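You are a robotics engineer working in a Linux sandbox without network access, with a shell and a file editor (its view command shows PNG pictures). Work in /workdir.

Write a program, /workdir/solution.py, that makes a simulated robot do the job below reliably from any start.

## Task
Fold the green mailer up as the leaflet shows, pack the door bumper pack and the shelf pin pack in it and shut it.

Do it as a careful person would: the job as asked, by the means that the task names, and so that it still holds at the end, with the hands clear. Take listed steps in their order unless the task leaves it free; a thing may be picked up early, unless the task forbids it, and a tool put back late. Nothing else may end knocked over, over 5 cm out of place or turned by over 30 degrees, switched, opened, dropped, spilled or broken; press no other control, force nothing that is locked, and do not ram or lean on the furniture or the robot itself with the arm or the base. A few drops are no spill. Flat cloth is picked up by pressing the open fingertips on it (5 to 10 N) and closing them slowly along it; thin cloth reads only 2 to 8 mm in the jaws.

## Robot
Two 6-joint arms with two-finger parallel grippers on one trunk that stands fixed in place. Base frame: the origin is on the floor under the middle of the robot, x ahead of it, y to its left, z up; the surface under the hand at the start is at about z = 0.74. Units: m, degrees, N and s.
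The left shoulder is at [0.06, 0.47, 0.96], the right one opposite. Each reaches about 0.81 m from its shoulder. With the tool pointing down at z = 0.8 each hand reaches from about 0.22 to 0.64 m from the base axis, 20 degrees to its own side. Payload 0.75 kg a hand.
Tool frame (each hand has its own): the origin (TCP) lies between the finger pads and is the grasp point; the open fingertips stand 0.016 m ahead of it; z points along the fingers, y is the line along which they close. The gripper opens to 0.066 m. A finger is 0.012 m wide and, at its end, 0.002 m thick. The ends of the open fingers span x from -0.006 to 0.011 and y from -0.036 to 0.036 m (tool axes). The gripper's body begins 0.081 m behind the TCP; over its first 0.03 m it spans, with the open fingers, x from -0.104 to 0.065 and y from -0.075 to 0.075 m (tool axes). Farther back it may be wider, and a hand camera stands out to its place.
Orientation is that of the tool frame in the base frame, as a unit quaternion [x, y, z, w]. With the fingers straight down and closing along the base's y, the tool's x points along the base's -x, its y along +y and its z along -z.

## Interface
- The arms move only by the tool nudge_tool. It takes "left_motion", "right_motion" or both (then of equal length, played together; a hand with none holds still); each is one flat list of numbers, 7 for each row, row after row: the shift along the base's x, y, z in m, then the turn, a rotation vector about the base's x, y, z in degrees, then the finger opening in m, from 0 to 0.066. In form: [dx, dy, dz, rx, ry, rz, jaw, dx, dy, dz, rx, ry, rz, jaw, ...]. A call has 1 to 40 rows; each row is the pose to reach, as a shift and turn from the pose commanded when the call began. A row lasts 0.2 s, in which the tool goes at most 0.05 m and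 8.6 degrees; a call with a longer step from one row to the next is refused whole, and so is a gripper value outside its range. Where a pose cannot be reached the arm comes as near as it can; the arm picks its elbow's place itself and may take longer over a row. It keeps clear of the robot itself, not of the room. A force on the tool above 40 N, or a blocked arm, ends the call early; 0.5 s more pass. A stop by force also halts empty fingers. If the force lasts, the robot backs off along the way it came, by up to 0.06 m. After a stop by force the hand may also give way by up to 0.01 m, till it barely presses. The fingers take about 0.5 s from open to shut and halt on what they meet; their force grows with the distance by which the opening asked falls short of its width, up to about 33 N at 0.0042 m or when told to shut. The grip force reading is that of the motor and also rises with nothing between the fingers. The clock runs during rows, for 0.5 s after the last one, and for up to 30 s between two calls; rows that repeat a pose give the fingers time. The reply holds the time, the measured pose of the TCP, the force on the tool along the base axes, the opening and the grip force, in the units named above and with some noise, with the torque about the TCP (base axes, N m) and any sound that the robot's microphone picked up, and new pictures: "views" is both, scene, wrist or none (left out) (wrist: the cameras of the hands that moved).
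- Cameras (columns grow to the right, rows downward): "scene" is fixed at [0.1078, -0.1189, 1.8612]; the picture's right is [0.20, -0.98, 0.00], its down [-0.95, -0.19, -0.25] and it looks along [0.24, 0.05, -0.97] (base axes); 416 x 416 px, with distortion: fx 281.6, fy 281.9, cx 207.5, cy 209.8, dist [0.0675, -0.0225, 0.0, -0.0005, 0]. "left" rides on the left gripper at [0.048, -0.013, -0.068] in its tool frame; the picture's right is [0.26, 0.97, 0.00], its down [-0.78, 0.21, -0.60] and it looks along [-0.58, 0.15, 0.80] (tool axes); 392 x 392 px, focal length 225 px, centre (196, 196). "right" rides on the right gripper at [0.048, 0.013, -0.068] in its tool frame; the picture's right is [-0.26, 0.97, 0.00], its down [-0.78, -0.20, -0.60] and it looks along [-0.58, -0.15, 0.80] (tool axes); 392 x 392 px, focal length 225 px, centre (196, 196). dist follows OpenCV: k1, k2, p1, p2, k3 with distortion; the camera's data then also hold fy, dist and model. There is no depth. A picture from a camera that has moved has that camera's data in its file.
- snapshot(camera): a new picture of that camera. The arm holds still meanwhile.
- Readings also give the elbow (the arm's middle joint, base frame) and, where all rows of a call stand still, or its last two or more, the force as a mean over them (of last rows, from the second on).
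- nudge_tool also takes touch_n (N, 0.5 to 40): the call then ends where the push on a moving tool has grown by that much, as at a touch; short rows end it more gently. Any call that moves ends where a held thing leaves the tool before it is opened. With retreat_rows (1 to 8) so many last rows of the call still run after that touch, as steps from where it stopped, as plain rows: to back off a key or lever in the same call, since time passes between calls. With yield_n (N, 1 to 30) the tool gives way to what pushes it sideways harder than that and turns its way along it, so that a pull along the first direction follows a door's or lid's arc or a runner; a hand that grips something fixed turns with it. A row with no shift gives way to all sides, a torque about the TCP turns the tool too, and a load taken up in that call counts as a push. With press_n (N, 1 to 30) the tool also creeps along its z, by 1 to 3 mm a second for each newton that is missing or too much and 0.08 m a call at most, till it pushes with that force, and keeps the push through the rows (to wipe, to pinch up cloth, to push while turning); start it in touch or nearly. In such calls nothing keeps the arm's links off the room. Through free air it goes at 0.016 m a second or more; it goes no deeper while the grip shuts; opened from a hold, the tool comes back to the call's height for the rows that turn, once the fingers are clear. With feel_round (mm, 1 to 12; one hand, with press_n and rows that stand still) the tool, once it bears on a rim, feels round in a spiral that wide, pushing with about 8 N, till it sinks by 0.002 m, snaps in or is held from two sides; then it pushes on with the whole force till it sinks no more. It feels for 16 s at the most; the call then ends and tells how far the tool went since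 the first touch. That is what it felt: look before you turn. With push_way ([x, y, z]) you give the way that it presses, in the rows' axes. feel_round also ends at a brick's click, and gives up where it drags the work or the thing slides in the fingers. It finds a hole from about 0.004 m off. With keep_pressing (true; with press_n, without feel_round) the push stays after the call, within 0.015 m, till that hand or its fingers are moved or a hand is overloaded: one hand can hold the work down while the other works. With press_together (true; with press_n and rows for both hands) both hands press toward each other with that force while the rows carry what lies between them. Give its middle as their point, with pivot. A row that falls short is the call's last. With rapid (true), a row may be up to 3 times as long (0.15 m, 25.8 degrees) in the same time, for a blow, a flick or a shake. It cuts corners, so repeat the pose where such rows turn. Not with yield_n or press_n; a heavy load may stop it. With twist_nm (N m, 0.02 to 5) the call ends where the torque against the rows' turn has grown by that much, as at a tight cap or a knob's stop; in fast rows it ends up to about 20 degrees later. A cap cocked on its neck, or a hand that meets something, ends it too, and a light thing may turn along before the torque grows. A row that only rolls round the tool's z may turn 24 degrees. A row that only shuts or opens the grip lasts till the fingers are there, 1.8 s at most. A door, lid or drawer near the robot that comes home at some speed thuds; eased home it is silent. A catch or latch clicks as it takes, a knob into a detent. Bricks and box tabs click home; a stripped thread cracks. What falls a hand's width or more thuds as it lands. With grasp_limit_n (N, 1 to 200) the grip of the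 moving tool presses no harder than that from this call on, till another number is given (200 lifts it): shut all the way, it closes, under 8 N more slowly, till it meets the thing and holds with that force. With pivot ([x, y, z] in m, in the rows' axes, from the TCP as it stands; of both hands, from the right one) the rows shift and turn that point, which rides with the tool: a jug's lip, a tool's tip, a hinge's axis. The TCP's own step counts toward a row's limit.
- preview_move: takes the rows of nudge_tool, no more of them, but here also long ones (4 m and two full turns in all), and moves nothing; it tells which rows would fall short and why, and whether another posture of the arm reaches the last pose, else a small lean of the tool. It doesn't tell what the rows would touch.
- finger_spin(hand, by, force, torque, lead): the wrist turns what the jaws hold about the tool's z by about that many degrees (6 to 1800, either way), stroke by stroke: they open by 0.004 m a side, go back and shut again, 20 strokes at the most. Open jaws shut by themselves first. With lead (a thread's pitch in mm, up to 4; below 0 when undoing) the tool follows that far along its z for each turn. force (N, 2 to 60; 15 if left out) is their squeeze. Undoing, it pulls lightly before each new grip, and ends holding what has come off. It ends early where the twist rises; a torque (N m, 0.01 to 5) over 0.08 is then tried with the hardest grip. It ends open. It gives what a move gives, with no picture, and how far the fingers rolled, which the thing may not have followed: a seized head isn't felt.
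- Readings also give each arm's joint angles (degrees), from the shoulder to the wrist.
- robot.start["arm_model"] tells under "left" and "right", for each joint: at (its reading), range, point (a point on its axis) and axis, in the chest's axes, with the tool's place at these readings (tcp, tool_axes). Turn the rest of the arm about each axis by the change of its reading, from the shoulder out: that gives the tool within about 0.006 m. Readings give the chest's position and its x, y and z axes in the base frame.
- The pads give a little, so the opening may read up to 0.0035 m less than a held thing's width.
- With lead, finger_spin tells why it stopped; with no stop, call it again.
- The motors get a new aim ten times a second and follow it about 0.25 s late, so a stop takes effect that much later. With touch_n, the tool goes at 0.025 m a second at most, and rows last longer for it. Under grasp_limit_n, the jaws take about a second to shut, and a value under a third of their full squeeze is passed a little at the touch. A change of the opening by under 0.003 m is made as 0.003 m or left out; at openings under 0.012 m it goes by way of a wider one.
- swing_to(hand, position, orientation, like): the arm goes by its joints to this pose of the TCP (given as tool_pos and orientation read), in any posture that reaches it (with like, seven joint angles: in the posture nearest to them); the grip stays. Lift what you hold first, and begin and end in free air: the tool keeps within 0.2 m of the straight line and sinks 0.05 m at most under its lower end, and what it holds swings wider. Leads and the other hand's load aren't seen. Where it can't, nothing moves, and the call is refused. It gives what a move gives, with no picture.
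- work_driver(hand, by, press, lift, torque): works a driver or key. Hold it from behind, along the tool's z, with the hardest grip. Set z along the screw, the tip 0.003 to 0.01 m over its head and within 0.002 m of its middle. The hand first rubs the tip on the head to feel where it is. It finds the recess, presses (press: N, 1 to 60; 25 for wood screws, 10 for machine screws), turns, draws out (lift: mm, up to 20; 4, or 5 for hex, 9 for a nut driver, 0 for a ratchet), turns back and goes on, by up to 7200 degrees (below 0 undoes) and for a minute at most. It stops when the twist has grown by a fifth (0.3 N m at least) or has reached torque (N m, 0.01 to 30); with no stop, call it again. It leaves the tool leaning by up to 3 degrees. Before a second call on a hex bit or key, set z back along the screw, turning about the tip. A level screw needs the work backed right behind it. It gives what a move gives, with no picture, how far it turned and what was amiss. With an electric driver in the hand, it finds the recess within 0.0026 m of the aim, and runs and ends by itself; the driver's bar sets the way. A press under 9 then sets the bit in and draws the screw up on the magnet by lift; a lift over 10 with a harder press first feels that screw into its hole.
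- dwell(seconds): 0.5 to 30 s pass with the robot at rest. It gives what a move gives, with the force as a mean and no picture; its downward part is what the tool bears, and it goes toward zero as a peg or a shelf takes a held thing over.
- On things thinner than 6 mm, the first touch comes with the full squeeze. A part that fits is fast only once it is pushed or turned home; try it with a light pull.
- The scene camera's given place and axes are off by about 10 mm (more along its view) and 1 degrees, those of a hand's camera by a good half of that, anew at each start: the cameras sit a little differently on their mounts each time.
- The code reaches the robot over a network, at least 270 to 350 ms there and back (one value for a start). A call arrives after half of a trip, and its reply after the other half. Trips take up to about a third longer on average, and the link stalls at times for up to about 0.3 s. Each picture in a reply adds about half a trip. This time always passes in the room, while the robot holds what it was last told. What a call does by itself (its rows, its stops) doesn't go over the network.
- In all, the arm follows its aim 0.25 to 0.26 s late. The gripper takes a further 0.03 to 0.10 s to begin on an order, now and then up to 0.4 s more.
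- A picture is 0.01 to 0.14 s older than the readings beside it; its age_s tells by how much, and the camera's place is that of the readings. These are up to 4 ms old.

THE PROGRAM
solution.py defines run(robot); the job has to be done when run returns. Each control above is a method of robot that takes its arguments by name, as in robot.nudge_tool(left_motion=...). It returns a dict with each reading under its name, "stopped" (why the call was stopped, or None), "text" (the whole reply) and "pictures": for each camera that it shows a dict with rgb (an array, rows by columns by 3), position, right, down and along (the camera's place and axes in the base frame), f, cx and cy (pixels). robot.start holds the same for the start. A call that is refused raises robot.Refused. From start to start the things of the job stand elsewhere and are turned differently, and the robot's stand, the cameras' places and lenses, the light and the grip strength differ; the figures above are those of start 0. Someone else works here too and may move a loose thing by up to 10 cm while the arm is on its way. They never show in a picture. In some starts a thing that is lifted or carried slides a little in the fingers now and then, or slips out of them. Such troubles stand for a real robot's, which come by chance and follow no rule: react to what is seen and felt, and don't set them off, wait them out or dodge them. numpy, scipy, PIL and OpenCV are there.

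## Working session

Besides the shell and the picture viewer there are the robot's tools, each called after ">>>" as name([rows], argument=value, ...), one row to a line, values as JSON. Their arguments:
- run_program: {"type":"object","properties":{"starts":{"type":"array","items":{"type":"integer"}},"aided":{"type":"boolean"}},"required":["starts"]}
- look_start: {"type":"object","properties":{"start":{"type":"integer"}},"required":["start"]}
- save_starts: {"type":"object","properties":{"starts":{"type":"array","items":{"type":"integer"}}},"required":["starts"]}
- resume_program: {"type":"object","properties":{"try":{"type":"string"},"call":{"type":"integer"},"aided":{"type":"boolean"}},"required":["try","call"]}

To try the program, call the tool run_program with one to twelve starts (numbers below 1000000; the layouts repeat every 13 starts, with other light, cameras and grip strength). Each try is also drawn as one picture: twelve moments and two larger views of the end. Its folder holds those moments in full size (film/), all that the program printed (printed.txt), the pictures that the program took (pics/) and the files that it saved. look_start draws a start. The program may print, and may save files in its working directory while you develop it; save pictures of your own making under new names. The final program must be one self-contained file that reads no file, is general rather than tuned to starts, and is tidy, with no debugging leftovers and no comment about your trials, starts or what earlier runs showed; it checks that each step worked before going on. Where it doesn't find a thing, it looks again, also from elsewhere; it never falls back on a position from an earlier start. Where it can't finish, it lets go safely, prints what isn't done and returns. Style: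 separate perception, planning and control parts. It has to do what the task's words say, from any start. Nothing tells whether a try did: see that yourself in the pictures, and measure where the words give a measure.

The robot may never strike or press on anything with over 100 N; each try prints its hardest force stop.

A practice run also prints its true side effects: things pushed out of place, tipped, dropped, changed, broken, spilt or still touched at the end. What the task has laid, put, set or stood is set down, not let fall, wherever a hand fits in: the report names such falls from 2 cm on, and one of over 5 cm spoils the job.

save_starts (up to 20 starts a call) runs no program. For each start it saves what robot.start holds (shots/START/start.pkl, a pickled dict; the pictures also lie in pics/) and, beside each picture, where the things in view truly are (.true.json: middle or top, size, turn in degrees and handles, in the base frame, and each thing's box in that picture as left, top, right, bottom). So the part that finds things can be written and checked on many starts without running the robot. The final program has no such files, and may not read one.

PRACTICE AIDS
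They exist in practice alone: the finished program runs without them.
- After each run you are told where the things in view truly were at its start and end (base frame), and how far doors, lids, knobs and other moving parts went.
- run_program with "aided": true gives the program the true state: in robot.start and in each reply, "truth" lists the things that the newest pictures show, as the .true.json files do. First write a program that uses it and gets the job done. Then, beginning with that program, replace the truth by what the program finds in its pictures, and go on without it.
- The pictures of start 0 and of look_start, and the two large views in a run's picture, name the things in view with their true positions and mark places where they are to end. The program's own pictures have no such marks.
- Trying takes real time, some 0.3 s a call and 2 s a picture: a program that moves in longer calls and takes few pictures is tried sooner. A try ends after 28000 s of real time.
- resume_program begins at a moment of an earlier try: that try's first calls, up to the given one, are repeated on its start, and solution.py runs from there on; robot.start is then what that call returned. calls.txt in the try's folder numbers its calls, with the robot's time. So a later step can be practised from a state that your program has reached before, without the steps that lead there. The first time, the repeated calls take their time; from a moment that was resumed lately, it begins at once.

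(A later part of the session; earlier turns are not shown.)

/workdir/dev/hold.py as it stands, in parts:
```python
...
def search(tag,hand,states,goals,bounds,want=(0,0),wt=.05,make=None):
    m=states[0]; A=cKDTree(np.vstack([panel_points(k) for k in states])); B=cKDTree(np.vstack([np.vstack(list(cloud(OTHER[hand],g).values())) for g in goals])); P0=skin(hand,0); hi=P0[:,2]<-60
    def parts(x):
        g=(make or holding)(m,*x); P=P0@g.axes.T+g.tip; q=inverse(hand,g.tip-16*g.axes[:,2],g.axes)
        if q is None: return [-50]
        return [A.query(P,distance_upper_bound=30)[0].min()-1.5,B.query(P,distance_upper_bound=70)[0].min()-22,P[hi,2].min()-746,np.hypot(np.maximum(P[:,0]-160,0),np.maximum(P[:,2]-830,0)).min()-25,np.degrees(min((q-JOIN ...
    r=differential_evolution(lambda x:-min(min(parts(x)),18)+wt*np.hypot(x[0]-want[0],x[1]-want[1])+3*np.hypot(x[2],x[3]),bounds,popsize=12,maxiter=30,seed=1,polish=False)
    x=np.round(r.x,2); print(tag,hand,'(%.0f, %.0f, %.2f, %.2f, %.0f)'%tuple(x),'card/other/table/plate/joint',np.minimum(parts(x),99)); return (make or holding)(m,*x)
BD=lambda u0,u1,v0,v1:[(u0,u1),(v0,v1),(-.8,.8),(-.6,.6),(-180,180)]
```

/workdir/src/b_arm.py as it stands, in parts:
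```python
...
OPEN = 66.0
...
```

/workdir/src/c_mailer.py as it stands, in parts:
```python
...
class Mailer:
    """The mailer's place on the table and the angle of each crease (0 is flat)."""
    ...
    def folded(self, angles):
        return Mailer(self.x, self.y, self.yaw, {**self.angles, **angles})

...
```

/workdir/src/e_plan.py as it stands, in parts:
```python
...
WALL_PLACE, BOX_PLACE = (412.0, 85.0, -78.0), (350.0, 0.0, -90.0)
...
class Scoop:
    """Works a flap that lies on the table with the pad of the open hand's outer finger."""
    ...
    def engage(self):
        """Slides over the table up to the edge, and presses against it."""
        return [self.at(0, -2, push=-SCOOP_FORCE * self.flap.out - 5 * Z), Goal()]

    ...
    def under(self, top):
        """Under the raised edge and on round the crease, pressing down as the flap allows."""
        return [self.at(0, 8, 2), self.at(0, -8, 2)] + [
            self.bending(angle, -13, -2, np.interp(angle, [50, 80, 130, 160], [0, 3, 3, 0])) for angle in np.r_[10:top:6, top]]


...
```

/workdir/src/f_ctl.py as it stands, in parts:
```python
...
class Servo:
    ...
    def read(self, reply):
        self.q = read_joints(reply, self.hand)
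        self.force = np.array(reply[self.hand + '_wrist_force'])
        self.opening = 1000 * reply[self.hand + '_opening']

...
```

```bash
cd /workdir; cat dev/h.py dev/build.py dev/dry.py dev/hold.py dev/chk.py dev/out.sh dev/pics.py dev/ev.py
```

```text
# ---- development harness
import pickle as _pk, builtins as _bi, traceback as _tb, base64 as _b64, zlib as _zl
np.set_printoptions(precision=1, suppress=True, linewidth=200)
TN = lambda n: n + ' wall' if n.split()[-1] in ('front', 'back', 'outer', 'inner') else n.replace('tuck', 'tuck flap').replace('top', 'wall top').replace('wing', 'lid wing')
AB = lambda n: ''.join(w[0] for w in n.split()) if ' ' in n else n
_out, _log, _T, _ck = [], [], {}, {}
def print(*a, **k): _out.append(' '.join(str(x) for x in a))
def _truth(r): return {t['name'].replace('green mailer ', ''): t for t in r.get('truth') or []}
def _fmt(m, names=CREASES): return '@%.0f %.0f %.1f ' % (m.x, m.y, m.yaw) + ' '.join('%s=%.0f' % (AB(n), m[n]) for n in names if abs(m[n]) > 1.5)
class _Spy:
    def __init__(s, robot):
        s._r = robot; s.start = robot.start; s.Refused = robot.Refused; s.n = 0; s.dry = getattr(robot, 'dry', None) is True; s.fresh = {}
        _log.append(('start', {}, robot.start, 0)); _T.update(_truth(robot.start))
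    def __getattr__(s, n):
        f = getattr(s._r, n)
        def g(**kw):
            r = f(**kw); s.n += 1; _log.append((n, kw, r, s.n)); T = _truth(r); _T.update(T); s.fresh.update(T)
            for w in ('click', 'thud', 'crack', 'tear', 'snap', 'crunch'):
                if n != 'snapshot' and w in r.get('text', ''): i = r['text'].index(w); print('   sound', s.n, r['text'][max(i - 25, 0):i + 30].replace('\n', ' ')); break
            return r
        return g
def _true_mailer(m, T):
    if 'green mailer' not in _T: return m
    t = _T['green mailer']; m = m.placed(1e3 * t['centre'][0], 1e3 * t['centre'][1], t['yaw']).folded({n: T[TN(n)]['now'] for n in CREASES if TN(n) in T})
    ks = [n for n in ('front', 'back', 'left outer', 'right outer') if TN(n) in T]
    if ks: m = m.placed(*least_squares(lambda p: np.r_[np.concatenate([m.placed(*p).frame(n).origin[:2] - 1e3 * np.array(T[TN(n)]['pivot'][:2]) for n in ks]), p[0] - m.x, p[1] - m.y, p[2] - m.yaw], [m.x, m.y, m.yaw]).x)
    a, b = getattr(_job, 'gauge', ((0, 0, 0), (0, 0, 0))); p = about(Z, b[2] - a[2])[:2, :2] @ (m.x - a[0], m.y - a[1])
    return m.placed(p[0] + b[0], p[1] + b[1], m.yaw + b[2] - a[2])
def _note(s, tag, hand=None, cams=None):
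    r = s.hands.robot
    if r.dry: return
    r.fresh = {}
    for c in cams or ([hand] if hand else ['scene']): r.snapshot(camera=c)
    m = _true_mailer(s.mailer, r.fresh) if _T else s.mailer; M = np.array([m.right, m.back, Z]); tilt = r.fresh.get('green mailer', {}).get('tilt')
    print(r.n, tag, _fmt(m, [n for n in CREASES if TN(n) in r.fresh]), 'TILT%d' % tilt if tilt else '', *([] if hand is None else ['| miss', M @ s.hands[hand].miss(), 'F', M @ s.hands[hand].force, 'op %.1f' % s.hands[hand].opening]))
Job.note = _note
_track = track; _looks = []
def track(views, cals, mailer, *a, **k):
    r = _job.hands.robot
    if r.dry: return mailer, dict.fromkeys(CREASES, 1.0)
    _looks.append(dict(n=r.n, nv=len(views), m=(mailer.x, mailer.y, mailer.yaw, mailer.angles), a=a, k=k, cal={h: c.values for h, c in cals.items()}, q=[v.q for v in views]))
    if _T:
        t = _true_mailer(mailer, _T); _looks[-1]['true'] = (t.x, t.y, t.yaw, t.angles)
    if TRUE_EYES and _T:
        print(r.n, 'TRUE', _fmt(t)); return t, dict.fromkeys(CREASES, 1.0)
    m, d = _track(views, cals, mailer, *a, **k)
    if _T: print(r.n, 'SEEN', _fmt(m), '| err %.1f %.1f %.1f' % (m.x - t.x, m.y - t.y, m.yaw - t.yaw), ' '.join('%s%+.0f' % (AB(n), m[n] - t[n]) for n in CREASES if abs(m[n] - t[n]) > 3))
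    else: print(r.n, 'SEEN', _fmt(m))
    return m, d
def _save(j):
    S = {h: {**j.hands[h].__dict__, 'calibration': j.hands[h].calibration.values} for h in HANDS}; m = j.mailer
    return dict(n=j.hands.robot.n, S=S, m=m and (m.x, m.y, m.yaw, m.angles), P={k: p and (*p.foot[:2], p.yaw, p.foot[2]) for k, p in j.packs.items()}, T=dict(_T),
                X={k: v for k, v in j.__dict__.items() if k not in ('hands', 'mailer', 'packs')})
def _load(j, c):
    for h in HANDS: j.hands[h].__dict__.update(c['S'][h]); j.hands[h].calibration = Calibration(h, c['S'][h]['calibration'])
    j.mailer = c['m'] and Mailer(*c['m']); j.packs = {k: p and Pack(k, *p) for k, p in c['P'].items()}; j.hands.robot.n = c['n']; _T.update(c['T']); j.__dict__.update(c['X'])
def run(robot):
    global _job
    spy = _Spy(robot); c = CHECKPOINT and _pk.loads(_zl.decompress(_b64.b64decode(CHECKPOINT)))
    if c and 'left_tool_pos' not in spy.start:
        spy.start = dict(spy.start)
        for h in HANDS: spy.start.update({h + '_joint angles': np.insert(np.degrees(c['S'][h]['q']), 2, 0), h + '_tool_pos': forward(h, c['S'][h]['q'])[0] / 1e3, h + '_wrist_force': [0, 0, 0], h + '_opening': 0})
    try:
        j = _job = Job(spy)
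        if c: _load(j, c)
        if spy.dry: robot.attach(j)
        steps = j.steps(); i = FIRST
        for i, (name, step) in list(enumerate(steps))[FIRST:LAST + 1]:
            _ck[i] = _pk.dumps(_save(j)); print('== step', i, name, 'call', spy.n, 't %.0f' % j.hands.reply.get('time', 0))
            step()
            if i == 0 and _T and not spy.dry: t = _true_mailer(j.mailer, _truth(spy.start)); j.gauge = (t.x, t.y, t.yaw), (j.mailer.x, j.mailer.y, j.mailer.yaw)
            if i == 0 and not spy.dry: print('cal', *[j.hands[h].calibration.values for h in HANDS], 'scatter', j.scatter, _fmt(j.mailer), [(p.foot[:2], round(p.yaw)) for p in j.packs.values() if p])
        _ck[i + 1] = _pk.dumps(_save(j)); print('== end call', spy.n, 't %.0f' % j.hands.reply.get('time', 0))
    except BaseException:
        t = _tb.format_exc(); print(t[-700:]); _bi.print(t[-300:])
    finally:
        if not spy.dry:
            _pk.dump(_log, open('log.pkl', 'wb')); _pk.dump(_ck, open('ck.pkl', 'wb')); _pk.dump(_looks, open('looks.pkl', 'wb')); open('out.txt', 'w').write('\n'.join(_out) + '\n')
# build.py FIRST LAST [run folder with checkpoint] [true] [x=extra.py]
import sys,glob,pickle,zlib,base64
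a=sys.argv[1:]; first,last=int(a[0]),int(a[1]); run=next((x for x in a[2:] if x[0].isdigit()),None); ck=None
if run:
    run=glob.glob('/workdir/runs/%s*'%run)[0]; raw=pickle.load(open(run+'/ck.pkl','rb'))[first]; ck=base64.b64encode(zlib.compress(raw)).decode(); print('resume',run.split('/')[-1],'call',pickle.loads(raw)['n'])
src=''.join(open(f).read() for f in sorted(glob.glob('/workdir/src/[a-g]_*.py')))
ex=''.join(open(x[2:]).read() for x in a if x.startswith('x='))
open('/workdir/solution.py','w').write(src+'\nFIRST, LAST, TRUE_EYES, CHECKPOINT = %r\n'%((first,last,'true' in a,ck),)+open('/workdir/dev/h.py').read()+ex)
# dry run: a robot with play that checks the rows and the clearances; eyes return what is expected
import sys,pickle,numpy as np
from scipy.spatial import cKDTree
from scipy.spatial.transform import Rotation as Rot
g={}; exec(compile(open('/workdir/solution.py').read(),'solution.py','exec'),g)
c={}; exec(open('/workdir/dev/chk.py').read(),c); H=('left','right'); N=int(sys.argv[1]) if len(sys.argv)>1 else 4
SK={}
def skin(h,jaw):
    k=(h,round(jaw/4)*4)
    if k not in SK:
        out,names=[],[]
        for n,b in c['hand_parts'](h,k[1]).items():
            m=7 if n in('rail','body','d405','fing+','fing-') else 3; t=np.linspace(0,1,m); e=sum((x.ravel()%1==0)*1 for x in np.meshgrid(t,t,t)); P=c['_samp'](b,m)[e>=2]; out.append(P); names+=[n.strip('+-')]*len(P)
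        SK[k]=np.vstack(out),np.array(names)
    return SK[k]
class Fake:
    class Refused(Exception): pass
    dry=True
    def __init__(s,n):
        s.start=pickle.load(open(f'/workdir/shots/{n}/start.pkl','rb')); s.r=dict(s.start); s.n=0
    def attach(s,j):
        s.goal={}; pl=j.hands._play
        def play(rows,o): s.rows=rows; pl(rows,o)
        j.hands._play=play
        s.j=j; s.q={h:j.hands[h].q for h in H}; s.p={}; s.R={}; s.jaw={h:j.hands[h].jaw for h in H}
        for h in H: s.p[h],s.R[h]=j.hands[h].command; s.put(h)
        s.off={h:j.hands[h].model[12:].copy() for h in H}
    def put(s,h):
        q=s.q[h]; p,R=g['forward'](h,q); s.r[h+'_tool_pos']=list(p/1e3); s.r[h+'_joint angles']=list(np.insert(np.degrees(q),2,0)); s.r[h+'_opening']=s.jaw[h]/1e3
    def check(s,W):
        P={}; m=s.j.mailer; m=getattr(s.j,'shape',None) or m
        def w(k,d,lim):
            if d<lim: W[k]=min(W.get(k,99),d)
        for h in H:
            tip,R=s.j.hands[h].calibration.tip(s.goal[h]); S,nm=skin(h,s.jaw[h]); A=P[h]=S@R.T+tip; hi=~np.isin(nm,['tip','fing'])
            w(h[0]+'/table',A[hi,2].min()-740,10); w(h[0]+'/PLATE',np.hypot(np.maximum(A[:,0]-160,0),np.maximum(A[:,2]-830,0)).min(),24)
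            z=A[:,1]<-40
            if z.any(): w(h[0]+'/LEAFLET',(520+.5*(A[z,2]-740)-A[z,0]).min(),0)
            w(h[0]+'/elbow',np.degrees(s.q[h][2]),28); w(h[0]+'/roll',180-np.degrees(np.abs(s.q[h][[3,5]]).max()),20)
            if m is not None and A[:,2].min()<1010:
                for n in g['PANELS']:
                    if n=='base' or m.corners(n)[:,2].max()<748: continue
                    d=c['pdist'](m,n,A); i=np.where(hi,d-6,d).argmin(); w('%s.%s/%s'%(h[0],nm[i],g['AB'](n)),d[i],10 if hi[i] else 3)
        w('HANDS',cKDTree(P['left']).query(P['right'],distance_upper_bound=60)[0].min(),30)
    def nudge_tool(s,**kw):
        s.r=dict(s.r); s.n+=1; D=np.radians([.17,.72,.43,.25,.2,.2]); M={h:np.array(kw[h+'_motion']).reshape(-1,7) for h in H if h+'_motion' in kw}; W={}; end={}
        for h,m in M.items():
            mm=np.r_[np.zeros((1,7)),m]; assert np.linalg.norm(np.diff(mm[:,:3],axis=0),axis=1).max()<=.05; assert 0<=m[:,6].min() and m[:,6].max()<=.066
            rr=Rot.from_rotvec(mm[:,3:6],degrees=True); a=np.degrees((rr[1:]*rr[:-1].inv()).magnitude()).max(); assert a<=8.6,a
        for i in range(len(m)):
            for h,m in M.items():
                p=s.p[h]+1e3*m[i,:3]; R=Rot.from_rotvec(m[i,3:6],degrees=True).as_matrix()@s.R[h]; end[h]=p,R
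                q=g['inverse'](h,p+s.off[h][:3],R@g['turn'](s.off[h][3:]),s.q[h]); q=q+g['weight_sag'](h,q); sv=s.j.hands[h]
                s.q[h]=np.clip(s.q[h],q-D,q+D); s.jaw[h]=1e3*m[i,6]
            for h in H: s.goal[h]=s.rows[h][i][1] if h in M else s.j.hands[h].aim
            if i%2==0 or i==len(m)-1: s.check(W)
        for h in M:
            s.p[h],s.R[h]=end[h]; s.put(h)
            if s.jaw[h]==0 and kw.get('grasp_limit_n',200)<200: s.held=h
            if s.jaw[h]>0 and getattr(s,'held',0)==h: s.held=None
            if getattr(s,'held',0)==h: s.r[h+'_opening']=(44 if h=='left' else 49)/1e3
        if W and set(W)!=getattr(s,'W',0):
            s.W=set(W)
            import traceback; fr=[f for f in traceback.extract_stack() if f.filename=='solution.py' and hasattr(g['Job'],f.name)]
            g['print']('  ',s.n,'>'.join(f.name for f in fr),fr[-1].line[:50] if fr[-1].line else '','::',' '.join('%s %.0f'%kv for kv in W.items()))
        s.r['time']+=.2*len(m)+.9; s.r['text']=''; s.r['stopped']=None
        return s.r
    def snapshot(s,camera): return s.start
    def dwell(s,seconds): s.r['time']+=seconds; return s.r
f=Fake(N); T={t['name']:t for t in __import__('json').load(open(f'/workdir/shots/{N}/pics/000_scene.true.json'))} if 0 else None
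g['View']=lambda *a:None
g['find_blank']=lambda *a:g['Mailer'](*c['TP'][N])
g['calibrate']=lambda v,m:({h:g['Calibration'](h) for h in H},m,0,0)
g['find_pack']=lambda name,*a,**k:f.j.packs.get(name) or g['Pack'](name,*((400,-295,30) if name[0]=='d' else (365,353,100)))
def fake_track(views,cals,m,unknown=(),drift=4):
    for grp in unknown:
        m=m.folded({n:(10 if n.split()[-1] in('top','inner') else 20) for n in grp if m[n]==0 and n not in ('back','lid') and 'outer' not in n})
    return m,dict.fromkeys(g['CREASES'],1.)
g['track']=fake_track
g['run'](f); print('\n'.join(l[-420:] if 'File' in l else l[:210] for l in g['_out'])); print('dry',f.n,'calls',round(f.r['time']),'s')
exec(open('dev/chk.py').read())
from scipy.spatial import cKDTree
from scipy.optimize import differential_evolution
def panel_points(m,skip=('base',)):
    out=[]
    for n in PANELS:
        if n in skip: continue
        o=PANELS[n].outline; g=np.mgrid[o[:,0].min():o[:,0].max():4,o[:,1].min():o[:,1].max():4].reshape(2,-1).T
        g=g[[cv2.pointPolygonTest(o.astype('f4'),tuple(map(float,p)),False)>=0 for p in g]]
        e=np.vstack([np.linspace(a,b,int(np.linalg.norm(b-a)/3)+2) for a,b in zip(o,np.roll(o,-1,0))]); g=np.r_[g,e]; f=m.frame(n)
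        out.append(f.origin+g[:,:1]*f.out+g[:,1:]*f.along)
    return np.vstack(out)
def skin(hand,jaw):
    out=[]
    for k,b in hand_parts(hand,jaw).items():
        n=9 if k in('rail','body','d405','fing+','fing-') else 4; t=np.linspace(0,1,n); e=sum((g.ravel()%1==0)*1 for g in np.meshgrid(t,t,t)); out.append(_samp(b,n)[e>=2 if n==9 else e>=1])
    return np.vstack(out)
def search(tag,hand,states,goals,bounds,want=(0,0),wt=.05,make=None):
    m=states[0]; A=cKDTree(np.vstack([panel_points(k) for k in states])); B=cKDTree(np.vstack([np.vstack(list(cloud(OTHER[hand],g).values())) for g in goals])); P0=skin(hand,0); hi=P0[:,2]<-60
    def parts(x):
        g=(make or holding)(m,*x); P=P0@g.axes.T+g.tip; q=inverse(hand,g.tip-16*g.axes[:,2],g.axes)
        if q is None: return [-50]
        return [A.query(P,distance_upper_bound=30)[0].min()-1.5,B.query(P,distance_upper_bound=70)[0].min()-22,P[hi,2].min()-746,np.hypot(np.maximum(P[:,0]-160,0),np.maximum(P[:,2]-830,0)).min()-25,np.degrees(min((q-JOINT_LOW).min(),(JOINT_HIGH-q).min(),(q[2]-.55)))-4]
    r=differential_evolution(lambda x:-min(min(parts(x)),18)+wt*np.hypot(x[0]-want[0],x[1]-want[1])+3*np.hypot(x[2],x[3]),bounds,popsize=12,maxiter=30,seed=1,polish=False)
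    x=np.round(r.x,2); print(tag,hand,'(%.0f, %.0f, %.2f, %.2f, %.0f)'%tuple(x),'card/other/table/plate/joint',np.minimum(parts(x),99)); return (make or holding)(m,*x)
BD=lambda u0,u1,v0,v1:[(u0,u1),(v0,v1),(-.8,.8),(-.6,.6),(-180,180)]
# offline clearance checker and wire-frame drawing
import glob
for f in sorted(glob.glob('/workdir/src/[a-f]_*.py')): exec(compile(open(f).read(), f, 'exec'))
np.set_printoptions(precision=1, suppress=True, linewidth=200)
def _box(x0,x1,y0,y1,z0,z1): return np.array([[x,y,z] for z in (z0,z1) for x,y in ((x0,y0),(x1,y0),(x1,y1),(x0,y1))],float)
def hand_parts(hand,jaw):
    P={}
    for s,n in ((1,'+'),(-1,'-')):
        j=jaw/2
        def sec(z):
            t=-z/68; return [[x,s*y,z] for x,y in ((-6-26*t,j+4*t),(6+16*t,j+4*t),(6+16*t,j+2+24*t),(-6-26*t,j+2+24*t))]
        P['tip'+n]=np.array(sec(0)+sec(-15)); P['fing'+n]=np.array(sec(-15)+sec(-68)); P['carr'+n]=_box(-25,15,s*(j+4),s*(j+24),-68,-97)
    y=13*SIDE[hand]
    P['rail']=_box(-30,12,-76,76,-97,-121); P['cam']=_box(30,62,y-13,y+13,-86,-111); P['d405']=_box(-104,-30,-21,21,-111,-156); P['body']=_box(-35,28,-32,32,-121,-235)
    return P
def _samp(b,n=7):
    t=np.linspace(0,1,n); a,c,d=[g.ravel()[:,None] for g in np.meshgrid(t,t,t)]
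    f=lambda q:(q[0]*(1-a)+q[1]*a)*(1-c)+(q[3]*(1-a)+q[2]*a)*c
    return f(b[:4])*(1-d)+f(b[4:])*d
def cloud(hand,g,jaw=None):
    jaw=g.jaw if g.jaw is not None else jaw or 0
    return {k:_samp(b,11 if k in('rail','body','d405') else 7)@g.axes.T+g.tip for k,b in hand_parts(hand,jaw).items()}
def pdist(m,name,P):
    f=m.frame(name); o=PANELS[name].outline; d=P-f.origin; q=np.c_[d@f.out,d@f.along]; w=d@f.normal
    a=o; b=np.roll(o,-1,0); e=b-a; t=np.clip(((q[:,None]-a)*e).sum(2)/(e*e).sum(1),0,1); ed=np.linalg.norm(q[:,None]-a-t[...,None]*e,axis=2).min(1)
    with np.errstate(all='ignore'):
        ins=(((a[:,1]>q[:,1:])!=(b[:,1]>q[:,1:]))&(q[:,:1]<a[:,0]+(q[:,1:]-a[:,1])*e[:,0]/e[:,1])).sum(1)%2==1
    return np.hypot(np.where(ins,0,ed),w)-1.5
def clear(m,hand,g,other=None,lim=10,jaw=None,tag='',skip=()):
    C=cloud(hand,g,jaw); out=[]
    for k,P in C.items():
        for n in PANELS:
            if n in skip or (k.startswith('tip') and n=='base'): continue
            d=pdist(m,n,P).min()
            if d<lim and not k.startswith('tip') and not (k.startswith('fing') and d>3): out.append('%s/%s %.0f'%(k,n,d))
        if not k.startswith(('tip','fing')) and P[:,2].min()-740<lim+3: out.append('%s/table %.0f'%(k,P[:,2].min()-740))
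        d=np.hypot(np.maximum(P[:,0]-160,0),np.maximum(P[:,2]-830,0)).min()
        if d<26: out.append('%s/PLATE %.0f'%(k,d))
        z=(P[:,1]<-40)&(P[:,0]>520+.5*(P[:,2]-740))
        if z.any(): out.append(k+'/LEAFLET')
    if other is not None:
        from scipy.spatial import cKDTree
        O=cloud(OTHER[hand],other); T=cKDTree(np.vstack(list(O.values()))); d,k=min((T.query(P)[0].min(),k) for k,P in C.items())
        if d<45: out.append('%s/OTHER %.0f'%(k,d))
    q=inverse(hand,g.tip-16*g.axes[:,2],g.axes); reach=np.linalg.norm(g.tip-215.4*g.axes[:,2]-SHOULDER[hand])
    ok=q is not None and (q>JOINT_LOW).all() and (q<JOINT_HIGH).all()
    print(tag,hand[0],'r%.0f'%reach,'' if ok else 'UNREACHABLE',None if q is None else np.degrees(q).round().astype(int),'; '.join(out))
def draw(items,path='v/d.png',s=.9,cols=2):
    """items: (mailer,{hand:goal}); each gets a view from the front and one from the left side"""
    ims=[]
    for m,hs in items:
        row=[]
        for ax in (np.array([m.right,-Z]),np.array([m.back,-Z]),np.array([m.right,-m.back])):
            W,H=int(480*s),int(330*s); im=np.full((H,W,3),255,'u1'); c=m.at(0,30 if ax[0]@m.back>.5 or ax[1]@Z==0 else 0,140)
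            pr=lambda P:np.round((P-c)@ax.T*s+[W/2,H/2]).astype('i4')
            for n in PANELS: cv2.polylines(im,[pr(m.corners(n))],True,(0,150,0),1,cv2.LINE_AA)
            for h,g in hs.items():
                for b in hand_parts(h,g.jaw or 0).values(): cv2.polylines(im,[cv2.convexHull(pr(b@g.axes.T+g.tip))],True,(200,0,0) if h=='left' else (0,0,200),1,cv2.LINE_AA)
            row.append(im)
        ims.append(np.hstack(row))
    cv2.imwrite(path,np.vstack(ims))
import pickle,time
TP=pickle.load(open('/workdir/dev/truepose.pkl','rb'))
def logviews(run):
    """[(call number, hand, View, truth)] of a run's log"""
    L=pickle.load(open(run+'/log.pkl','rb')); out=[]; q={}
    for i,(n,kw,r) in enumerate(L):
        for h in HANDS:
            if h+'_tool_pos' in r: q[h]=read_joints(r,h)
        for h,p in (r.get('pictures') or {}).items():
            if h in HANDS:
                v=View(p,h,q[h]); v.rgb=p['rgb']; v.call=i; v.truth=r.get('truth'); out.append(v)
    return out
def overlay(v,cam,m):
    c=np.zeros((784,784,2),'u1'); paint_mailer(c,cam,m); c=c[::2,::2]; e=cv2.morphologyEx(c,cv2.MORPH_GRADIENT,square(2)).max(2)>0
    im=v.rgb[...,::-1].copy(); im[v.clear<.5]//=2; im[e]=(255,0,255); return im[::-1,::-1]
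def sheet(ims,cols=4,sc=.85,path='v/m.png'):
    ims=list(ims)
    while len(ims)%cols: ims.append(np.zeros_like(ims[0]))
    cv2.imwrite(path,cv2.resize(np.vstack([np.hstack(ims[r:r+cols]) for r in range(0,len(ims),cols)]),None,fx=sc,fy=sc,interpolation=cv2.INTER_AREA))
cd /workdir; N=${1:-$(ls runs | tail -1 | cut -c1-3)}; for r in runs/${N}*; do echo $r; grep -v '^cal' $r/out.txt | cut -c1-${2:-200} | tr -s ' '; done
# pics.py RUN n[:cam] ... [s=scale] [c=cols] [z=half width of the crop round the fingertips]
import sys
exec(open('/workdir/dev/chk.py').read())
run=glob.glob('/workdir/runs/%s*'%sys.argv[1])[0]; L=pickle.load(open(run+'/log.pkl','rb')); o=dict(a.split('=') for a in sys.argv[2:] if '=' in a); ims=[]
for a in sys.argv[2:]:
    if '=' in a: continue
    for n,kw,r,i in L:
        if i==int(a):
            for h,p in r['pictures'].items():
                im=p['rgb'][...,::-1]; im=im if h=='scene' else im[::-1,::-1]; z=int(o.get('z',0))
                if h=='scene': im=im[110:290,110:290] if 'full' not in o else im
                elif z: im=im[196-z:196+z,196-z:196+z]
                im=cv2.resize(im,(392,392),interpolation=cv2.INTER_CUBIC); cv2.putText(im,'%d %s'%(i,h),(3,14),0,.5,(0,0,255),1); ims.append(im)
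sheet(ims,int(o.get('c',min(4,len(ims)))),float(o.get('s',.8)))
# ev.py RUN [look numbers]: track() offline against the truth, with overlays in v/m.png
import sys
exec(open('/workdir/dev/chk.py').read())
AB = lambda n: ''.join(w[0] for w in n.split()) if ' ' in n else n
def looks(run):
    run=glob.glob('/workdir/runs/%s*'%run)[0]; L=pickle.load(open(run+'/log.pkl','rb')); out=[]
    for k in pickle.load(open(run+'/looks.pkl','rb')):
        pics=[(h,p) for n,kw,r,i in L if i<=k['n'] and n=='snapshot' for h,p in r['pictures'].items() if h in HANDS][-k['nv']:]
        k['views']=[View(p,h,q) for (h,p),q in zip(pics,k['q'])]
        for v,(h,p) in zip(k['views'],pics): v.rgb=p['rgb']
        k['cals']={h:Calibration(h,v) for h,v in k['cal'].items()}; out.append(k)
    return out
if __name__=='__main__':
    ims=[]; K=looks(sys.argv[1])
    for k in [K[int(i)] for i in sys.argv[2:]] or K:
        t0=time.time(); m,d=track(k['views'],k['cals'],Mailer(*k['m']),*k['a'],**k['k']); t=Mailer(*k.get('true',k['m']))
        print(k['n'],'%.1fs'%(time.time()-t0),'err %.1f %.1f %.1f'%(m.x-t.x,m.y-t.y,m.yaw-t.yaw),' '.join('%s=%.0f(%.0f~%.1f)'%(AB(n),m[n],t[n],d[n]) for n in d))
        ims+=[overlay(v,v.camera(k['cals'][v.hand]),m) for v in k['views']]
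    sheet(ims[-8:],4 if len(ims)>2 else 2,.8 if len(ims)>2 else 1.3)
```

View /workdir/start0/pics/000_scene.png

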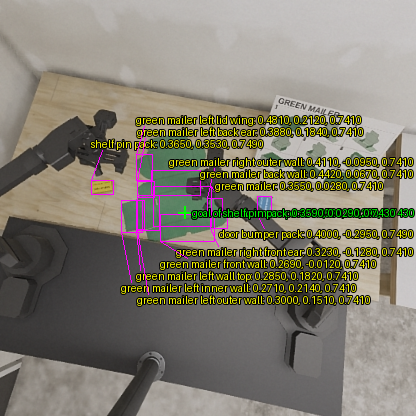

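```bash
cd /workdir; cat > /tmp/s5.py <<'E'
exec(open('dev/hold.py').read())
m=Mailer(*WALL_PLACE).folded({'back':82,'lid':-35})
sc=Scoop(m,'front',35,-m.right,-12)
G=[g for g in sc.engage()[:1]+sc.under(158)[::3]]
for g in G: g.jaw=OPEN
st=[m,m.folded({'front':90}),m.folded({'front':125}),m.folded({'front':158})]
for wt in (.05,.12):
    search('front','left',st,G,BD(-70,40,-20,50),(25,-10),wt)
E
(python3 /tmp/s5.py > /tmp/s5.out 2>&1 &) ; python3 dev/build.py 3 4 022; python3 dev/dry.py 4 | tail -20
```

```text
resume 022_start4 call 73
== step 3 take the lid call 73 t 0
   21 pinch_wing hands.move({'left': entry[1:]}, 6) :: l.fing/lw -0 l.tip/lw -1
== step 4 fold the back wall call 97 t 58
== end call 112 t 98
dry 33 calls 98 s
```

>>> resume_program(try="022_start4", call=73, aided=true)

```text
start 4: the program ran to its end; ended at 290 s after 49 calls; force stops 0; side effects: spares is still touched; picture: runs/025_start4/film.png
truly, at the start (base frame, m): green mailer middle [0.334, 0.038, 0.741], turned -94.0 degrees; door bumper pack middle [0.454, -0.21, 0.749], turned 110.0 degrees; green mailer inside top [0.338, 0.038, 0.743], turned -94.0 degrees; shelf pin pack middle [0.48, 0.357, 0.749], turned -172.0 degrees; green mailer right outer wall middle [0.323, -0.097, 0.741], turned to 0.0 degrees (shut 90.0, open 0.0); green mailer right wall top middle [0.321, -0.131, 0.741], turned to 0.0 degrees (shut 90.0, open 0.0); green mailer right back ear middle [0.418, -0.098, 0.741], turned to 0.0 degrees (shut 90.0, open 0.0); green mailer right inner wall middle [0.318, -0.166, 0.741], turned to 0.0 degrees (shut 90.0, open 0.0); green mailer right front ear middle [0.23, -0.083, 0.741], turned to -0.0 degrees (shut 90.0, open 0.0);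 green mailer back wall middle [0.429, 0.031, 0.741], turned to -0.0 degrees (shut 90.0, open 0.0); green mailer front wall middle [0.239, 0.045, 0.741], turned to 0.0 degrees (shut 90.0, open 0.0); green mailer left wall top middle [0.347, 0.207, 0.741], turned to 0.0 degrees (shut 90.0, open 0.0); green mailer right lid wing middle [0.515, -0.092, 0.741], turned to 0.0 degrees (shut 90.0, open 0.0); green mailer left inner wall middle [0.349, 0.241, 0.741], turned to 0.0 degrees (shut 90.0, open 0.0); green mailer left outer wall middle [0.344, 0.173, 0.741], turned to 0.0 degrees (shut 90.0, open 0.0); green mailer lid middle [0.523, 0.023, 0.741], turned to -0.0 degrees (shut 90.0, open 0.0)
truly, at the end (base frame, m): green mailer middle [0.409, 0.088, 0.741], turned -85.0 degrees; door bumper pack middle [0.358, -0.371, 0.749], turned 1.0 degrees; green mailer inside top [0.413, 0.089, 0.743], turned -85.0 degrees; shelf pin pack middle [0.332, 0.455, 0.749], turned -179.0 degrees; green mailer left lid wing middle [0.588, 0.221, 0.742], turned to -0.3 degrees (shut 90.0, open 0.0); green mailer back wall middle [0.504, 0.097, 0.742], turned to 0.1 degrees (shut 90.0, open 0.0); green mailer left back ear middle [0.491, 0.225, 0.742], turned to 0.1 degrees (shut 90.0, open 0.0); green mailer right back ear middle [0.515, -0.031, 0.742], turned to 0.1 degrees (shut 90.0, open 0.0); green mailer front wall middle [0.314, 0.079, 0.742], turned to 0.1 degrees (shut 90.0, open 0.0); green mailer right outer wall middle [0.422, -0.046, 0.742], turned to 0.1 degrees (shut 90.0, open 0.0); green mailer left outer wall middle [0.397, 0.223, 0.742], turned to 0.0 degrees (shut 90.0, open 0.0); green mailer lid middle [0.598, 0.106, 0.742], turned to 0.0 degrees (shut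 90.0, open 0.0); green mailer tuck flap middle [0.688, 0.114, 0.742], turned to 0.0 degrees (shut 90.0, open 0.0); green mailer right wall top middle [0.425, -0.081, 0.742], turned to 0.1 degrees (shut 90.0, open 0.0); green mailer left wall top middle [0.393, 0.257, 0.742], turned to 0.1 degrees (shut 90.0, open 0.0); green mailer right front ear middle [0.327, -0.048, 0.742], turned to 0.0 degrees (shut 90.0, open 0.0)
truly, parts that move: green mailer right outer wall turns from 90 (shut) to 0 (open) degrees: 0 at the start, 0 to 0.1 on the way, 0.1 at the end; green mailer right wall top turns from 90 (shut) to 0 (open) degrees: 0 at the start, 0 to 0.1 on the way, 0.1 at the end; green mailer right back ear turns from 90 (shut) to 0 (open) degrees: 0 at the start, 0 to 0.1 on the way, 0.1 at the end; green mailer right inner wall turns from 90 (shut) to 0 (open) degrees: 0 at the start, 0 to 0 on the way, -0 at the end; green mailer right front ear turns from 90 (shut) to 0 (open) degrees: -0 at the start, -0 to -0 on the way, 0 at the end; green mailer back wall turns from 90 (shut) to 0 (open) degrees: -0 at the start, -0 to 0.1 on the way, 0.1 at the end; green mailer front wall turns from 90 (shut) to 0 (open) degrees: 0 at the start, 0 to 0.1 on the way, 0.1 at the end; green mailer left wall top turns from 90 (shut) to 0 (open) degrees: 0 at the start, 0 to 0.1 on the way, 0.1 at the end
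^^^^^^^^^
                    'left wing', {'left wing': range(0, 40, 5)})
                    ^^^^^^^^^^^^^^^^^^^^^^^^^^^^^^^^^^^^^^^^^^^^
  File "solution.py", line 1031, in raise_edge
    raise Trouble('the %s flap does not come up' % edge)
<run_path>.Trouble: the left wing flap does not come up
```

```bash
cd /workdir; sh dev/out.sh; cat /tmp/s5.out
```

```text
runs/025_start4
== step 3 take the lid call 73 t 193
82 SEEN @411 85 -80.1 | err 0.6 0.7 -0.2 
86 wound @411 84 -80.2 | miss [-0.3 2.7 0.7] F [-9.6 -7.4 5.6] op 66.0
88 lifted @411 83 -80.8 | miss [ 16.8 -12.9 -7.3] F [-2.6 -3.6 1. ] op 65.8
90 SEEN @411 83 -80.8 lw=2 | err 0.4 -0.1 0.1 
94 wound @411 83 -81.3 | miss [-0.7 1.7 0.6] F [-8.5 -7.1 5.4] op 66.0
96 lifted @411 83 -82.1 | miss [ 13.9 -11.3 -7.3] F [-2.9 -4.5 0.8] op 65.8
98 SEEN @411 83 -81.9 lw=3 | err -0.2 -0.1 0.1 
102 wound @411 83 -82.3 | miss [-0.8 1.4 0.8] F [-8.4 -6.6 4.5] op 66.0
104 lifted @412 83 -83.3 | miss [ 16.9 -13.1 -9.2] F [-2.9 -5.8 0. ] op 65.8
106 SEEN @412 83 -83.0 lw=2 | err 0.2 -0.2 0.3 
110 wound @412 83 -83.3 | miss [-1.6 0.8 0.8] F [-10.3 -6.3 6.6] op 66.0
112 lifted @412 83 -84.1 | miss [ 14.3 -12. -8.2] F [-1.1 -4.2 1. ] op 65.8
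114 SEEN @412 83 -83.8 lw=2 | err 0.0 -0.1 0.3 
118 wound @412 83 -84.4 | miss [-0.5 2.3 0.7] F [-9.4 -8.4 4.4] op 66.0
120 lifted @413 83 -85.3 | miss [ 17.4 -13.7 -11.4] F [-2.4 -2.9 -0.5] op 65.8
122 SEEN @413 83 -85.1 lw=2 | err 0.1 0.3 0.1 
Traceback (most recent call last):
 File "solution.py", line 1149, in run
 step()
 ~~~~^^
 File "solution.py", line 1036, in pinch_wing
 self.raise_edge('left', lambda mailer: Scoop(mailer, 'left wing', 200, -mailer.back),
 ~~~~~~~~~~~~~~~^^^^^^^^^^^^^^^^^^^^^^^^^^^^^^^^^^^^^^^^^^^^^^^^^^^^^^^^^^^^^^^^^^^^^^
 File "solution.py", line 1031, in raise_edge
 raise Trouble('the %s flap does not come up' % edge)
<run_path>.Trouble: the left wing flap does not come up

front left (-67, 29, -0.35, -0.13, -32) card/other/table/plate/joint [11.8 13.3 41.7 99.   9.8]
front left (2, 7, -0.66, 0.35, 7) card/other/table/plate/joint [ 3.3  4.6 23.6 99.  16.8]
```

```bash
cd /workdir; for n in 020 021 022 023 024; do sh dev/out.sh $n 150 | grep -v '^ *\(File\|~\|\^\)' | head -42; done
```

```text
runs/020_start4
look @378.0 71.0 -86.0 
(5, 3, 11, 5, 0) dn(5.8,-1.2) F-2,11 edge0 in(-1.3,-1.2) F8,4 edge0 up(-1.8,7.6) F2,-3 edge9 in2(-18.1,14.4) F3,1 edge1 @378 70 -86.2 w0.7 b-0.0
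(5, 12, 14, 5, 0) dn(5.4,-1.1) F0,12 edge1 in(4.2,-1.4) F12,17 edge1 up(-1.8,5.9) F1,-3 edge8 in2(-22.0,13.5) F3,0 edge0 @378 69 -87.4 w0.3 b0.0
(5, 12, 14, 22, 0) dn(7.0,-1.3) F-0,12 edge0 in(6.2,-1.1) F12,18 edge0 up(-2.3,8.8) F-1,-3 edge10 in2(-21.2,14.5) F3,0 edge0 @379 68 -87.8 w0.4 b-0.0
(5, 12, 14, 22, -12) dn(6.9,0.7) F1,11 edge0 in(6.8,0.1) F13,22 edge0 up(-5.1,13.2) F1,-4 edge13 in2(-6.0,13.2) F5,1 edge13 @379 67 -88.8 w0.7 b-0.0
(10, 12, 14, 22, -12) dn(5.8,1.1) F-3,11 edge1 in(5.7,0.4) F12,21 edge1 up(-4.8,11.3) F0,-3 edge11 in2(-5.9,13.7) F5,0 edge13 @380 66 -90.0 w0.8 b-0.
(17, 12, 18, 17, 0) dn(7.7,-1.0) F-0,12 edge1 in(5.8,-1.0) F12,18 edge1 up(-3.5,10.9) F2,-4 edge12 in2(-5.6,11.1) F7,2 edge12 @380 65 -90.9 w1.0 b-0.
(30, 12, 18, 30, 0) dn(6.4,-0.5) F1,15 edge1 in(4.9,-0.4) F12,20 edge1 up(-4.1,10.3) F0,-4 edge11 in2(-4.4,10.5) F6,1 edge11 @381 64 -91.7 w0.7 b-0.0
runs/021_start2
== step 0 find the mailer call 0 t 0
== step 1 clear the packs away call 26 t 73
30 TRUE @391 169 -58.6 
== step 2 bring the blank within reach call 40 t 121
44 TRUE @391 169 -58.6 
54 TRUE @418 95 -73.0 
64 TRUE @415 89 -76.1 
== step 3 fold the back wall call 64 t 178
74 wound @414 88 -76.9 | miss [-2.4 10.8 -0.1] F [-10.8 -8.8 9. ] op 66.1
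76 lifted @414 88 -76.9 | miss [-0.3 -0.6 -1.3] F [-3.2 -3.8 0.4] op 65.9
79 pinched @414 88 -76.9 | miss [ 0.4 0.3 -2.8] F [ 3.4 5.6 -1.9] op 0.0
86 (20, 3, 45, 5) @415 88 -77.0 | miss [ 0.3 1.2 -1.5] F [ 1.8 3.2 -3. ] op 0.0
88 (45, 5, 10, 12) @414 88 -76.9 | miss [-1.4 0.6 1.2] F [-1.3 -2.9 1.7] op 0.0
90 (70, 0, -10, 15) @414 88 -76.9 | miss [ 0.2 0.2 -0.3] F [-0.9 -3.2 1.8] op 0.0
92 (85, -35, -10, 18) @414 88 -77.1 | miss [0.1 0.5 0.5] F [-1.2 -2.3 1.7] op 0.0
94 (120, -55, 0, 22) @414 87 -77.1 | miss [ 0.6 0.1 -0.6] F [ 0.4 2.7 -2.5] op 0.0
96 (160, -70, 0, 25) @414 87 -77.1 | miss [-0. 0.8 0.8] F [ 0.8 1.2 -3.1] op 0.0
99 (120, -55, 0, 22) @414 87 -77.1 | miss [ 0.1 -0.3 -0.7] F [-1.3 -2. 1.3] op 0.0
101 (92, -40, 0, 18) @414 87 -77.2 | miss [-0.5 0.4 -0.4] F [ 0.6 -3.3 1.4] op 0.0
106 TRUE @414 87 -77.2 
== step 4 fold the front wall call 106 t 278
116 wound @415 87 -76.9 | miss [ 3.1 -8.5 0.2] F [ -9.7 -10.2 13.9] op 66.1
118 lifted @418 88 -79.0 | miss [-1.3 -0.3 -2.5] F [ 0.4 0.1 -3. ] op 66.1
120 over @418 88 -79.0 | miss [ 0.5 -0.5 0.1] F [-1.5 -1.5 1. ] op 66.1
123 back @418 88 -79.0 | miss [-0.1 0.5 -1.2] F [ 1.3 1.7 -2.2] op 66.1
127 TRUE @418 88 -79.0 
== end call 127 t 335
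runs/021_start4
== step 0 find the mailer call 0 t 0
== step 1 clear the packs away call 26 t 70
30 TRUE @334 38 -94.4 
== step 2 bring the blank within reach call 50 t 140
53 TRUE @334 38 -94.4 
63 TRUE @412 82 -82.7 
73 TRUE @413 87 -78.8 
== step 3 fold the back wall call 73 t 187
83 wound @411 85 -78.9 | miss [3. 6.8 0.4] F [-5.7 -6.4 5.6] op 66.0
85 lifted @411 85 -79.0 | miss [-0.2 -0.4 -2.2] F [-2.7 -5.1 0.1] op 65.8
88 pinched @411 85 -79.0 | miss [ 0.2 0.2 -3.9] F [ 2.3 5. -2.3] op 0.0
95 (20, 3, 45, 5) @411 85 -78.9 | miss [-0.6 1.3 -2. ] F [ 1. 4.8 -2.5] op 0.0
97 (45, 5, 10, 12) @411 85 -79.0 | miss [-0.7 -0. -0.5] F [-0.5 -2.9 1.4] op 0.0
runs/022_start4
== step 0 find the mailer call 0 t 0
== step 1 clear the packs away call 26 t 70
30 SEEN @337 34 -95.0 | err 0.2 0.5 -0.0 
== step 2 bring the blank within reach call 50 t 144
53 SEEN @337 34 -95.0 | err 0.3 0.3 -0.0 
63 SEEN @412 80 -83.9 | err 0.2 0.8 -0.1 
73 SEEN @413 87 -80.0 | err 0.0 0.7 -0.1 
== step 3 fold the back wall call 73 t 192
82 landed @411 84 -79.7 | miss [-0.1 0.6 0.4] F [0.8 1.2 7.2] op 64.9
84 wound @410 84 -79.9 | miss [0.4 0.4 0.6] F [-8.3 -5.2 5.7] op 66.0
86 lifted @410 84 -79.9 | miss [ 0.2 -3. -3.6] F [-3.1 -4.3 0.3] op 65.8
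89 pinched @410 84 -80.0 | miss [ 0.5 -0.8 -3.2] F [ 3. 6.1 -2.5] op 0.0
96 (20, 3, 45, 5) @410 84 -80.1 | miss [-0. 0.3 -1.6] F [ 1.8 4. -3.1] op 0.0
98 (45, 5, 10, 12) @410 83 -80.1 | miss [ 0. -0.1 0.4] F [-0.7 -2.3 1.6] op 0.0
100 (70, 0, -10, 15) @410 83 -80.1 | miss [ 0.9 -1. -0.8] F [-0. -3.6 0.9] op 0.0
102 (85, -35, -10, 18) @410 83 -80.1 | miss [ 0.6 -1.4 0.2] F [-1.2 -3.2 2.5] op 0.0
104 (120, -55, 0, 22) @410 83 -80.1 | miss [ 0.6 -0.3 1.2] F [-0.1 3.6 -2.3] op 0.0
106 (160, -70, 0, 25) @410 83 -80.1 | miss [ 0.5 -0.1 2. ] F [ 0.2 2.3 -2.6] op 0.0
109 (120, -55, 0, 22) @410 83 -79.9 | miss [ 0.9 -2.2 -0.9] F [-1.3 -2.3 0.7] op 0.0
111 (92, -40, 0, 18) @410 83 -79.9 | miss [-0.2 -3.8 0.5] F [ 0.3 -2.7 2. ] op 0.0
116 SEEN @411 84 -80.1 back=-3 lid=3 lw=5 | err 0.4 0.5 -0.0 lid+3 lw+4
== step 4 fold the front wall call 116 t 291
125 landed @410 83 -80.1 | miss [ 0.4 -0.6 0.9] F [-1.6 -0.7 14.4] op 65.3
127 wound @410 83 -80.1 | miss [ 1.5 -5.2 1.4] F [-5.8 -8.2 10.2] op 66.0
129 lifted @412 84 -81.3 | miss [-1.3 -0.6 -2.8] F [ 0.2 0.9 -2.5] op 66.0
131 over @412 84 -81.3 | miss [-0.1 -1. 0.2] F [-3.4 -1.8 0.8] op 66.0
134 back @412 84 -81.3 | miss [ 1.4 -0.1 0.5] F [ 4.4 2.3 -2. ] op 66.0
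138 SEEN @413 85 -81.3 back=-3 lid=3 lw=5 | err 0.2 0.4 -0.2 lid+3 lw+4
== end call 138 t 348
runs/023_start4
== step 3 fold the back wall call 73 t 193
(24, 4) 0.0(3.5,-0.1,0.4 F1) -0.0(-0.0,-0.1,1.0 F9) 0.4(-6.8,5.4,-4.6 F-1)
(24, 8) 0.4(3.3,-0.7,1.0 F-2) 0.5(-0.1,-0.6,0.9 F8) 5.5(-0.2,-0.9,0.6 F1) 6.1(-0.2,-1.4,0.6 F1) 6.6(0.3,-2.7,0.4 F1) 7.4(0.2,-4.0,0.4 F1) 0.2(0.2,6.9,
(24, 14) 0.2(2.9,-0.5,1.4 F-0) 0.2(-0.3,0.0,1.9 F6) 6.0(-0.4,-0.2,1.5 F5) 6.7(-0.4,-0.9,1.5 F5) 7.6(0.0,-1.8,1.5 F5) 8.6(-0.0,-2.8,1.5 F5) 9.6(1.1,-3.
(14, 4) -0.1(3.4,-0.6,1.2 F-0) -0.0(0.0,-0.6,1.1 F8) 4.0(0.1,-1.0,0.1 F1) 4.7(0.1,-1.9,0.1 F1) 5.4(0.1,-2.6,0.1 F1) 0.7(0.1,5.0,-0.0 F2)
(14, 8) 0.7(4.5,-1.1,0.6 F-3) 1.0(0.9,-1.8,-1.0 F11) 5.8(0.6,-2.3,-1.2 F2) 6.5(0.5,-3.2,-1.2 F2) 7.4(0.5,-4.0,-1.2 F2) 8.3(0.4,-4.9,-1.2 F2) 8.8(0.3,-
(14, 14) 0.2(2.9,-0.6,1.3 F1) 0.3(-0.1,-1.2,1.6 F9) 5.9(-0.1,-1.0,1.5 F3) 6.7(-0.1,-1.7,1.5 F3) 7.6(-0.2,-2.6,1.5 F3) 8.3(0.4,-3.5,0.8 F3) 9.1(0.3,-4.
(5, 4) 0.6(4.1,-1.7,0.9 F-1) 0.6(-0.3,-1.7,2.2 F11) 3.8(-0.4,-2.7,1.9 F2) 4.6(-0.5,-3.7,1.9 F2) 5.4(-0.5,-4.5,1.9 F2) 6.1(-0.6,-5.6,1.9 F2) 6.6(-0.8,-
(5, 8) 0.4(3.2,-1.4,1.8 F-3) 0.3(0.1,-1.2,1.7 F7) 5.8(-0.5,-1.8,1.5 F0) 5.8(-0.6,-2.5,1.6 F0) 5.9(-0.7,-3.1,1.6 F0) 6.4(-0.7,-4.1,1.6 F0) 6.9(-0.6,-5.
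(10, 6) 0.4(3.7,-1.3,-0.0 F2) 0.3(-0.6,-1.3,0.9 F10) 4.5(-0.5,-1.9,0.7 F3) 5.3(-0.5,-2.9,0.7 F3) 6.1(0.1,-3.7,0.1 F3) 6.9(0.7,-4.5,-0.2 F2) 7.7(0.6,-5
== end call 244 t 440
runs/024_start4
== step 3 fold the back wall call 73 t 193
82 SEEN @411 85 -80.0 | err 0.4 0.4 -0.3 
86 wound @411 84 -80.6 | miss [0.1 2.2 0.9] F [-8.3 -5.5 5.1] op 66.0
88 lifted @411 84 -80.8 | miss [ 10. -11.7 -11.5] F [-3.3 -4.6 0.7] op 65.8
90 SEEN @411 84 -80.8 lw=4 | err 0.1 -0.1 -0.0 
94 wound @411 83 -81.3 | miss [-0. 1.6 0.8] F [-8.7 -7.4 4.2] op 66.0
96 lifted @411 83 -82.2 lw=21 | miss [-14. 3.2 -13.5] F [-8.6 -4.4 0.5] op 66.0
98 SEEN @412 84 -82.3 lw=6 | err 0.0 0.4 -0.1 
102 wound @412 83 -82.3 lw=4 | miss [ 0. -0.2 0.6] F [-7.9 -4.9 2. ] op 66.0
104 lifted @412 83 -82.7 lw=29 | miss [-12.5 0.8 -13.7] F [-7.3 -4.4 1.4] op 66.0
106 SEEN @412 84 -82.7 lw=12 | err 0.6 0.7 -0.1 
110 wound @412 83 -82.7 lw=17 | miss [ 8. -3.5 1.1] F [-5.9 -5.1 0.6] op 66.0
112 lifted @412 83 -82.8 back=2 lw=42 | miss [ 0.3 -5.2 -11.7] F [-3.8 -5. -0.9] op 66.0
114 SEEN @412 84 -82.8 lw=20 | err 0.4 0.6 -0.1 
117 pinched @411 83 -82.3 back=2 lid=2 lw=44 | miss [2.4 2.5 4. ] F [2.4 2.5 1.2] op 2.0
126 (20, 3, 35, 5) @412 81 -80.2 back=17 lid=6 lw=34 | miss [-0.9 1.5 -4.5] F [ 4.1 6.1 -4.8] op 1.8
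129 (45, 5, 10, 12) @411 81 -79.9 back=42 lid=8 lw=9 | miss [0.7 0.3 0.1] F [ 0.4 -2.6 0.9] op 1.8
132 (70, 0, -10, 15) @411 81 -79.7 back=62 lid=8 lw=-12 | miss [2. 0.8 1.7] F [ 2.3 -1.5 0.9] op 2.0
135 (85, -35, -10, 18) @409 82 -78.3 back=62 lid=-5 lw=-11 | miss [-3.1 7.5 2.4] F [0.6 0.2 1.3] op 2.4
138 (120, -55, 0, 22) @406 84 -76.2 back=79 lid=-7 lw=-3 | miss [-4.2 17.8 14.7] F [ 2.5 10.4 4.8] op 2.6
141 (160, -70, 0, 25) @406 84 -76.2 back=98 lid=-3 lw=-4 | miss [ 2.8 26.4 43.8] F [-7.5 1.1 36.9] op 2.0
145 (120, -55, 0, 22) @406 84 -76.2 back=83 lid=-13 lw=-4 | miss [-3.5 16.2 12.3] F [-0.3 3.3 8.5] op 2.0
148 (92, -40, 0, 18) @406 84 -76.2 back=65 lid=-10 lw=-4 | miss [-8.5 8.5 -1.6] F [-4. -1.2 -0.7] op 2.0
153 SEEN @407 85 -76.3 back=51 lw=-3 | err 0.7 0.7 0.1 
== step 4 fold the front wall call 153 t 346
162 SEEN @408 84 -76.1 back=50 lw=-3 | err 0.2 -0.4 0.3 
166 wound @408 85 -76.8 back=50 | miss [-0. -1.2 1.5] F [-3.8 -7.8 5.1] op 66.0
168 lifted @412 85 -78.4 back=50 | miss [-6.5 8.2 -4.9] F [ 0.4 -0.5 -2.8] op 66.0
170 SEEN @412 85 -78.3 back=50 lw=-3 | err 0.5 -0.3 0.1 
174 wound @412 85 -78.4 back=50 | miss [ 1.6 -3. 1.5] F [-5.5 -9.3 9. ] op 66.0
176 lifted @423 88 -84.4 front=24 back=49 ro=2 TILT2 | miss [ -7.7 -4.8 -12.4] F [-2.4 -5.3 -5.8] op 66.0
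178 SEEN @421 87 -83.6 front=8 back=49 lw=-3 | err -1.4 -0.1 0.9 
182 wound @423 88 -84.7 front=7 back=48 | miss [-1.9 3. 1.2] F [-4. -6.5 3.1] op 66.0
184 lifted @427 89 -87.4 front=34 back=48 TILT1 | miss [ -6.7 -3.8 -11.1] F [-1.4 -3.6 -4.9] op 66.0
186 SEEN @428 88 -87.5 front=13 back=49 lw=-3 | err 0.3 -0.8 0.2 
188 over @463 89 -106.6 front=69 back=46 | miss [ 5.9 -6.3 -1. ] F [-2.4 -7.3 2.1] op 66.0
191 back @464 89 -106.8 front=39 back=45 | miss [ 1.4 0.9 -0.2] F [ 2.8 3.6 -1.9] op 66.0
195 SEEN @457 89 -104.9 front=49 back=44 lid=4 lw=-5 | err -7.1 -0.5 2.2 front+10 lid+4 lw-5
== end call 195 t 440
```

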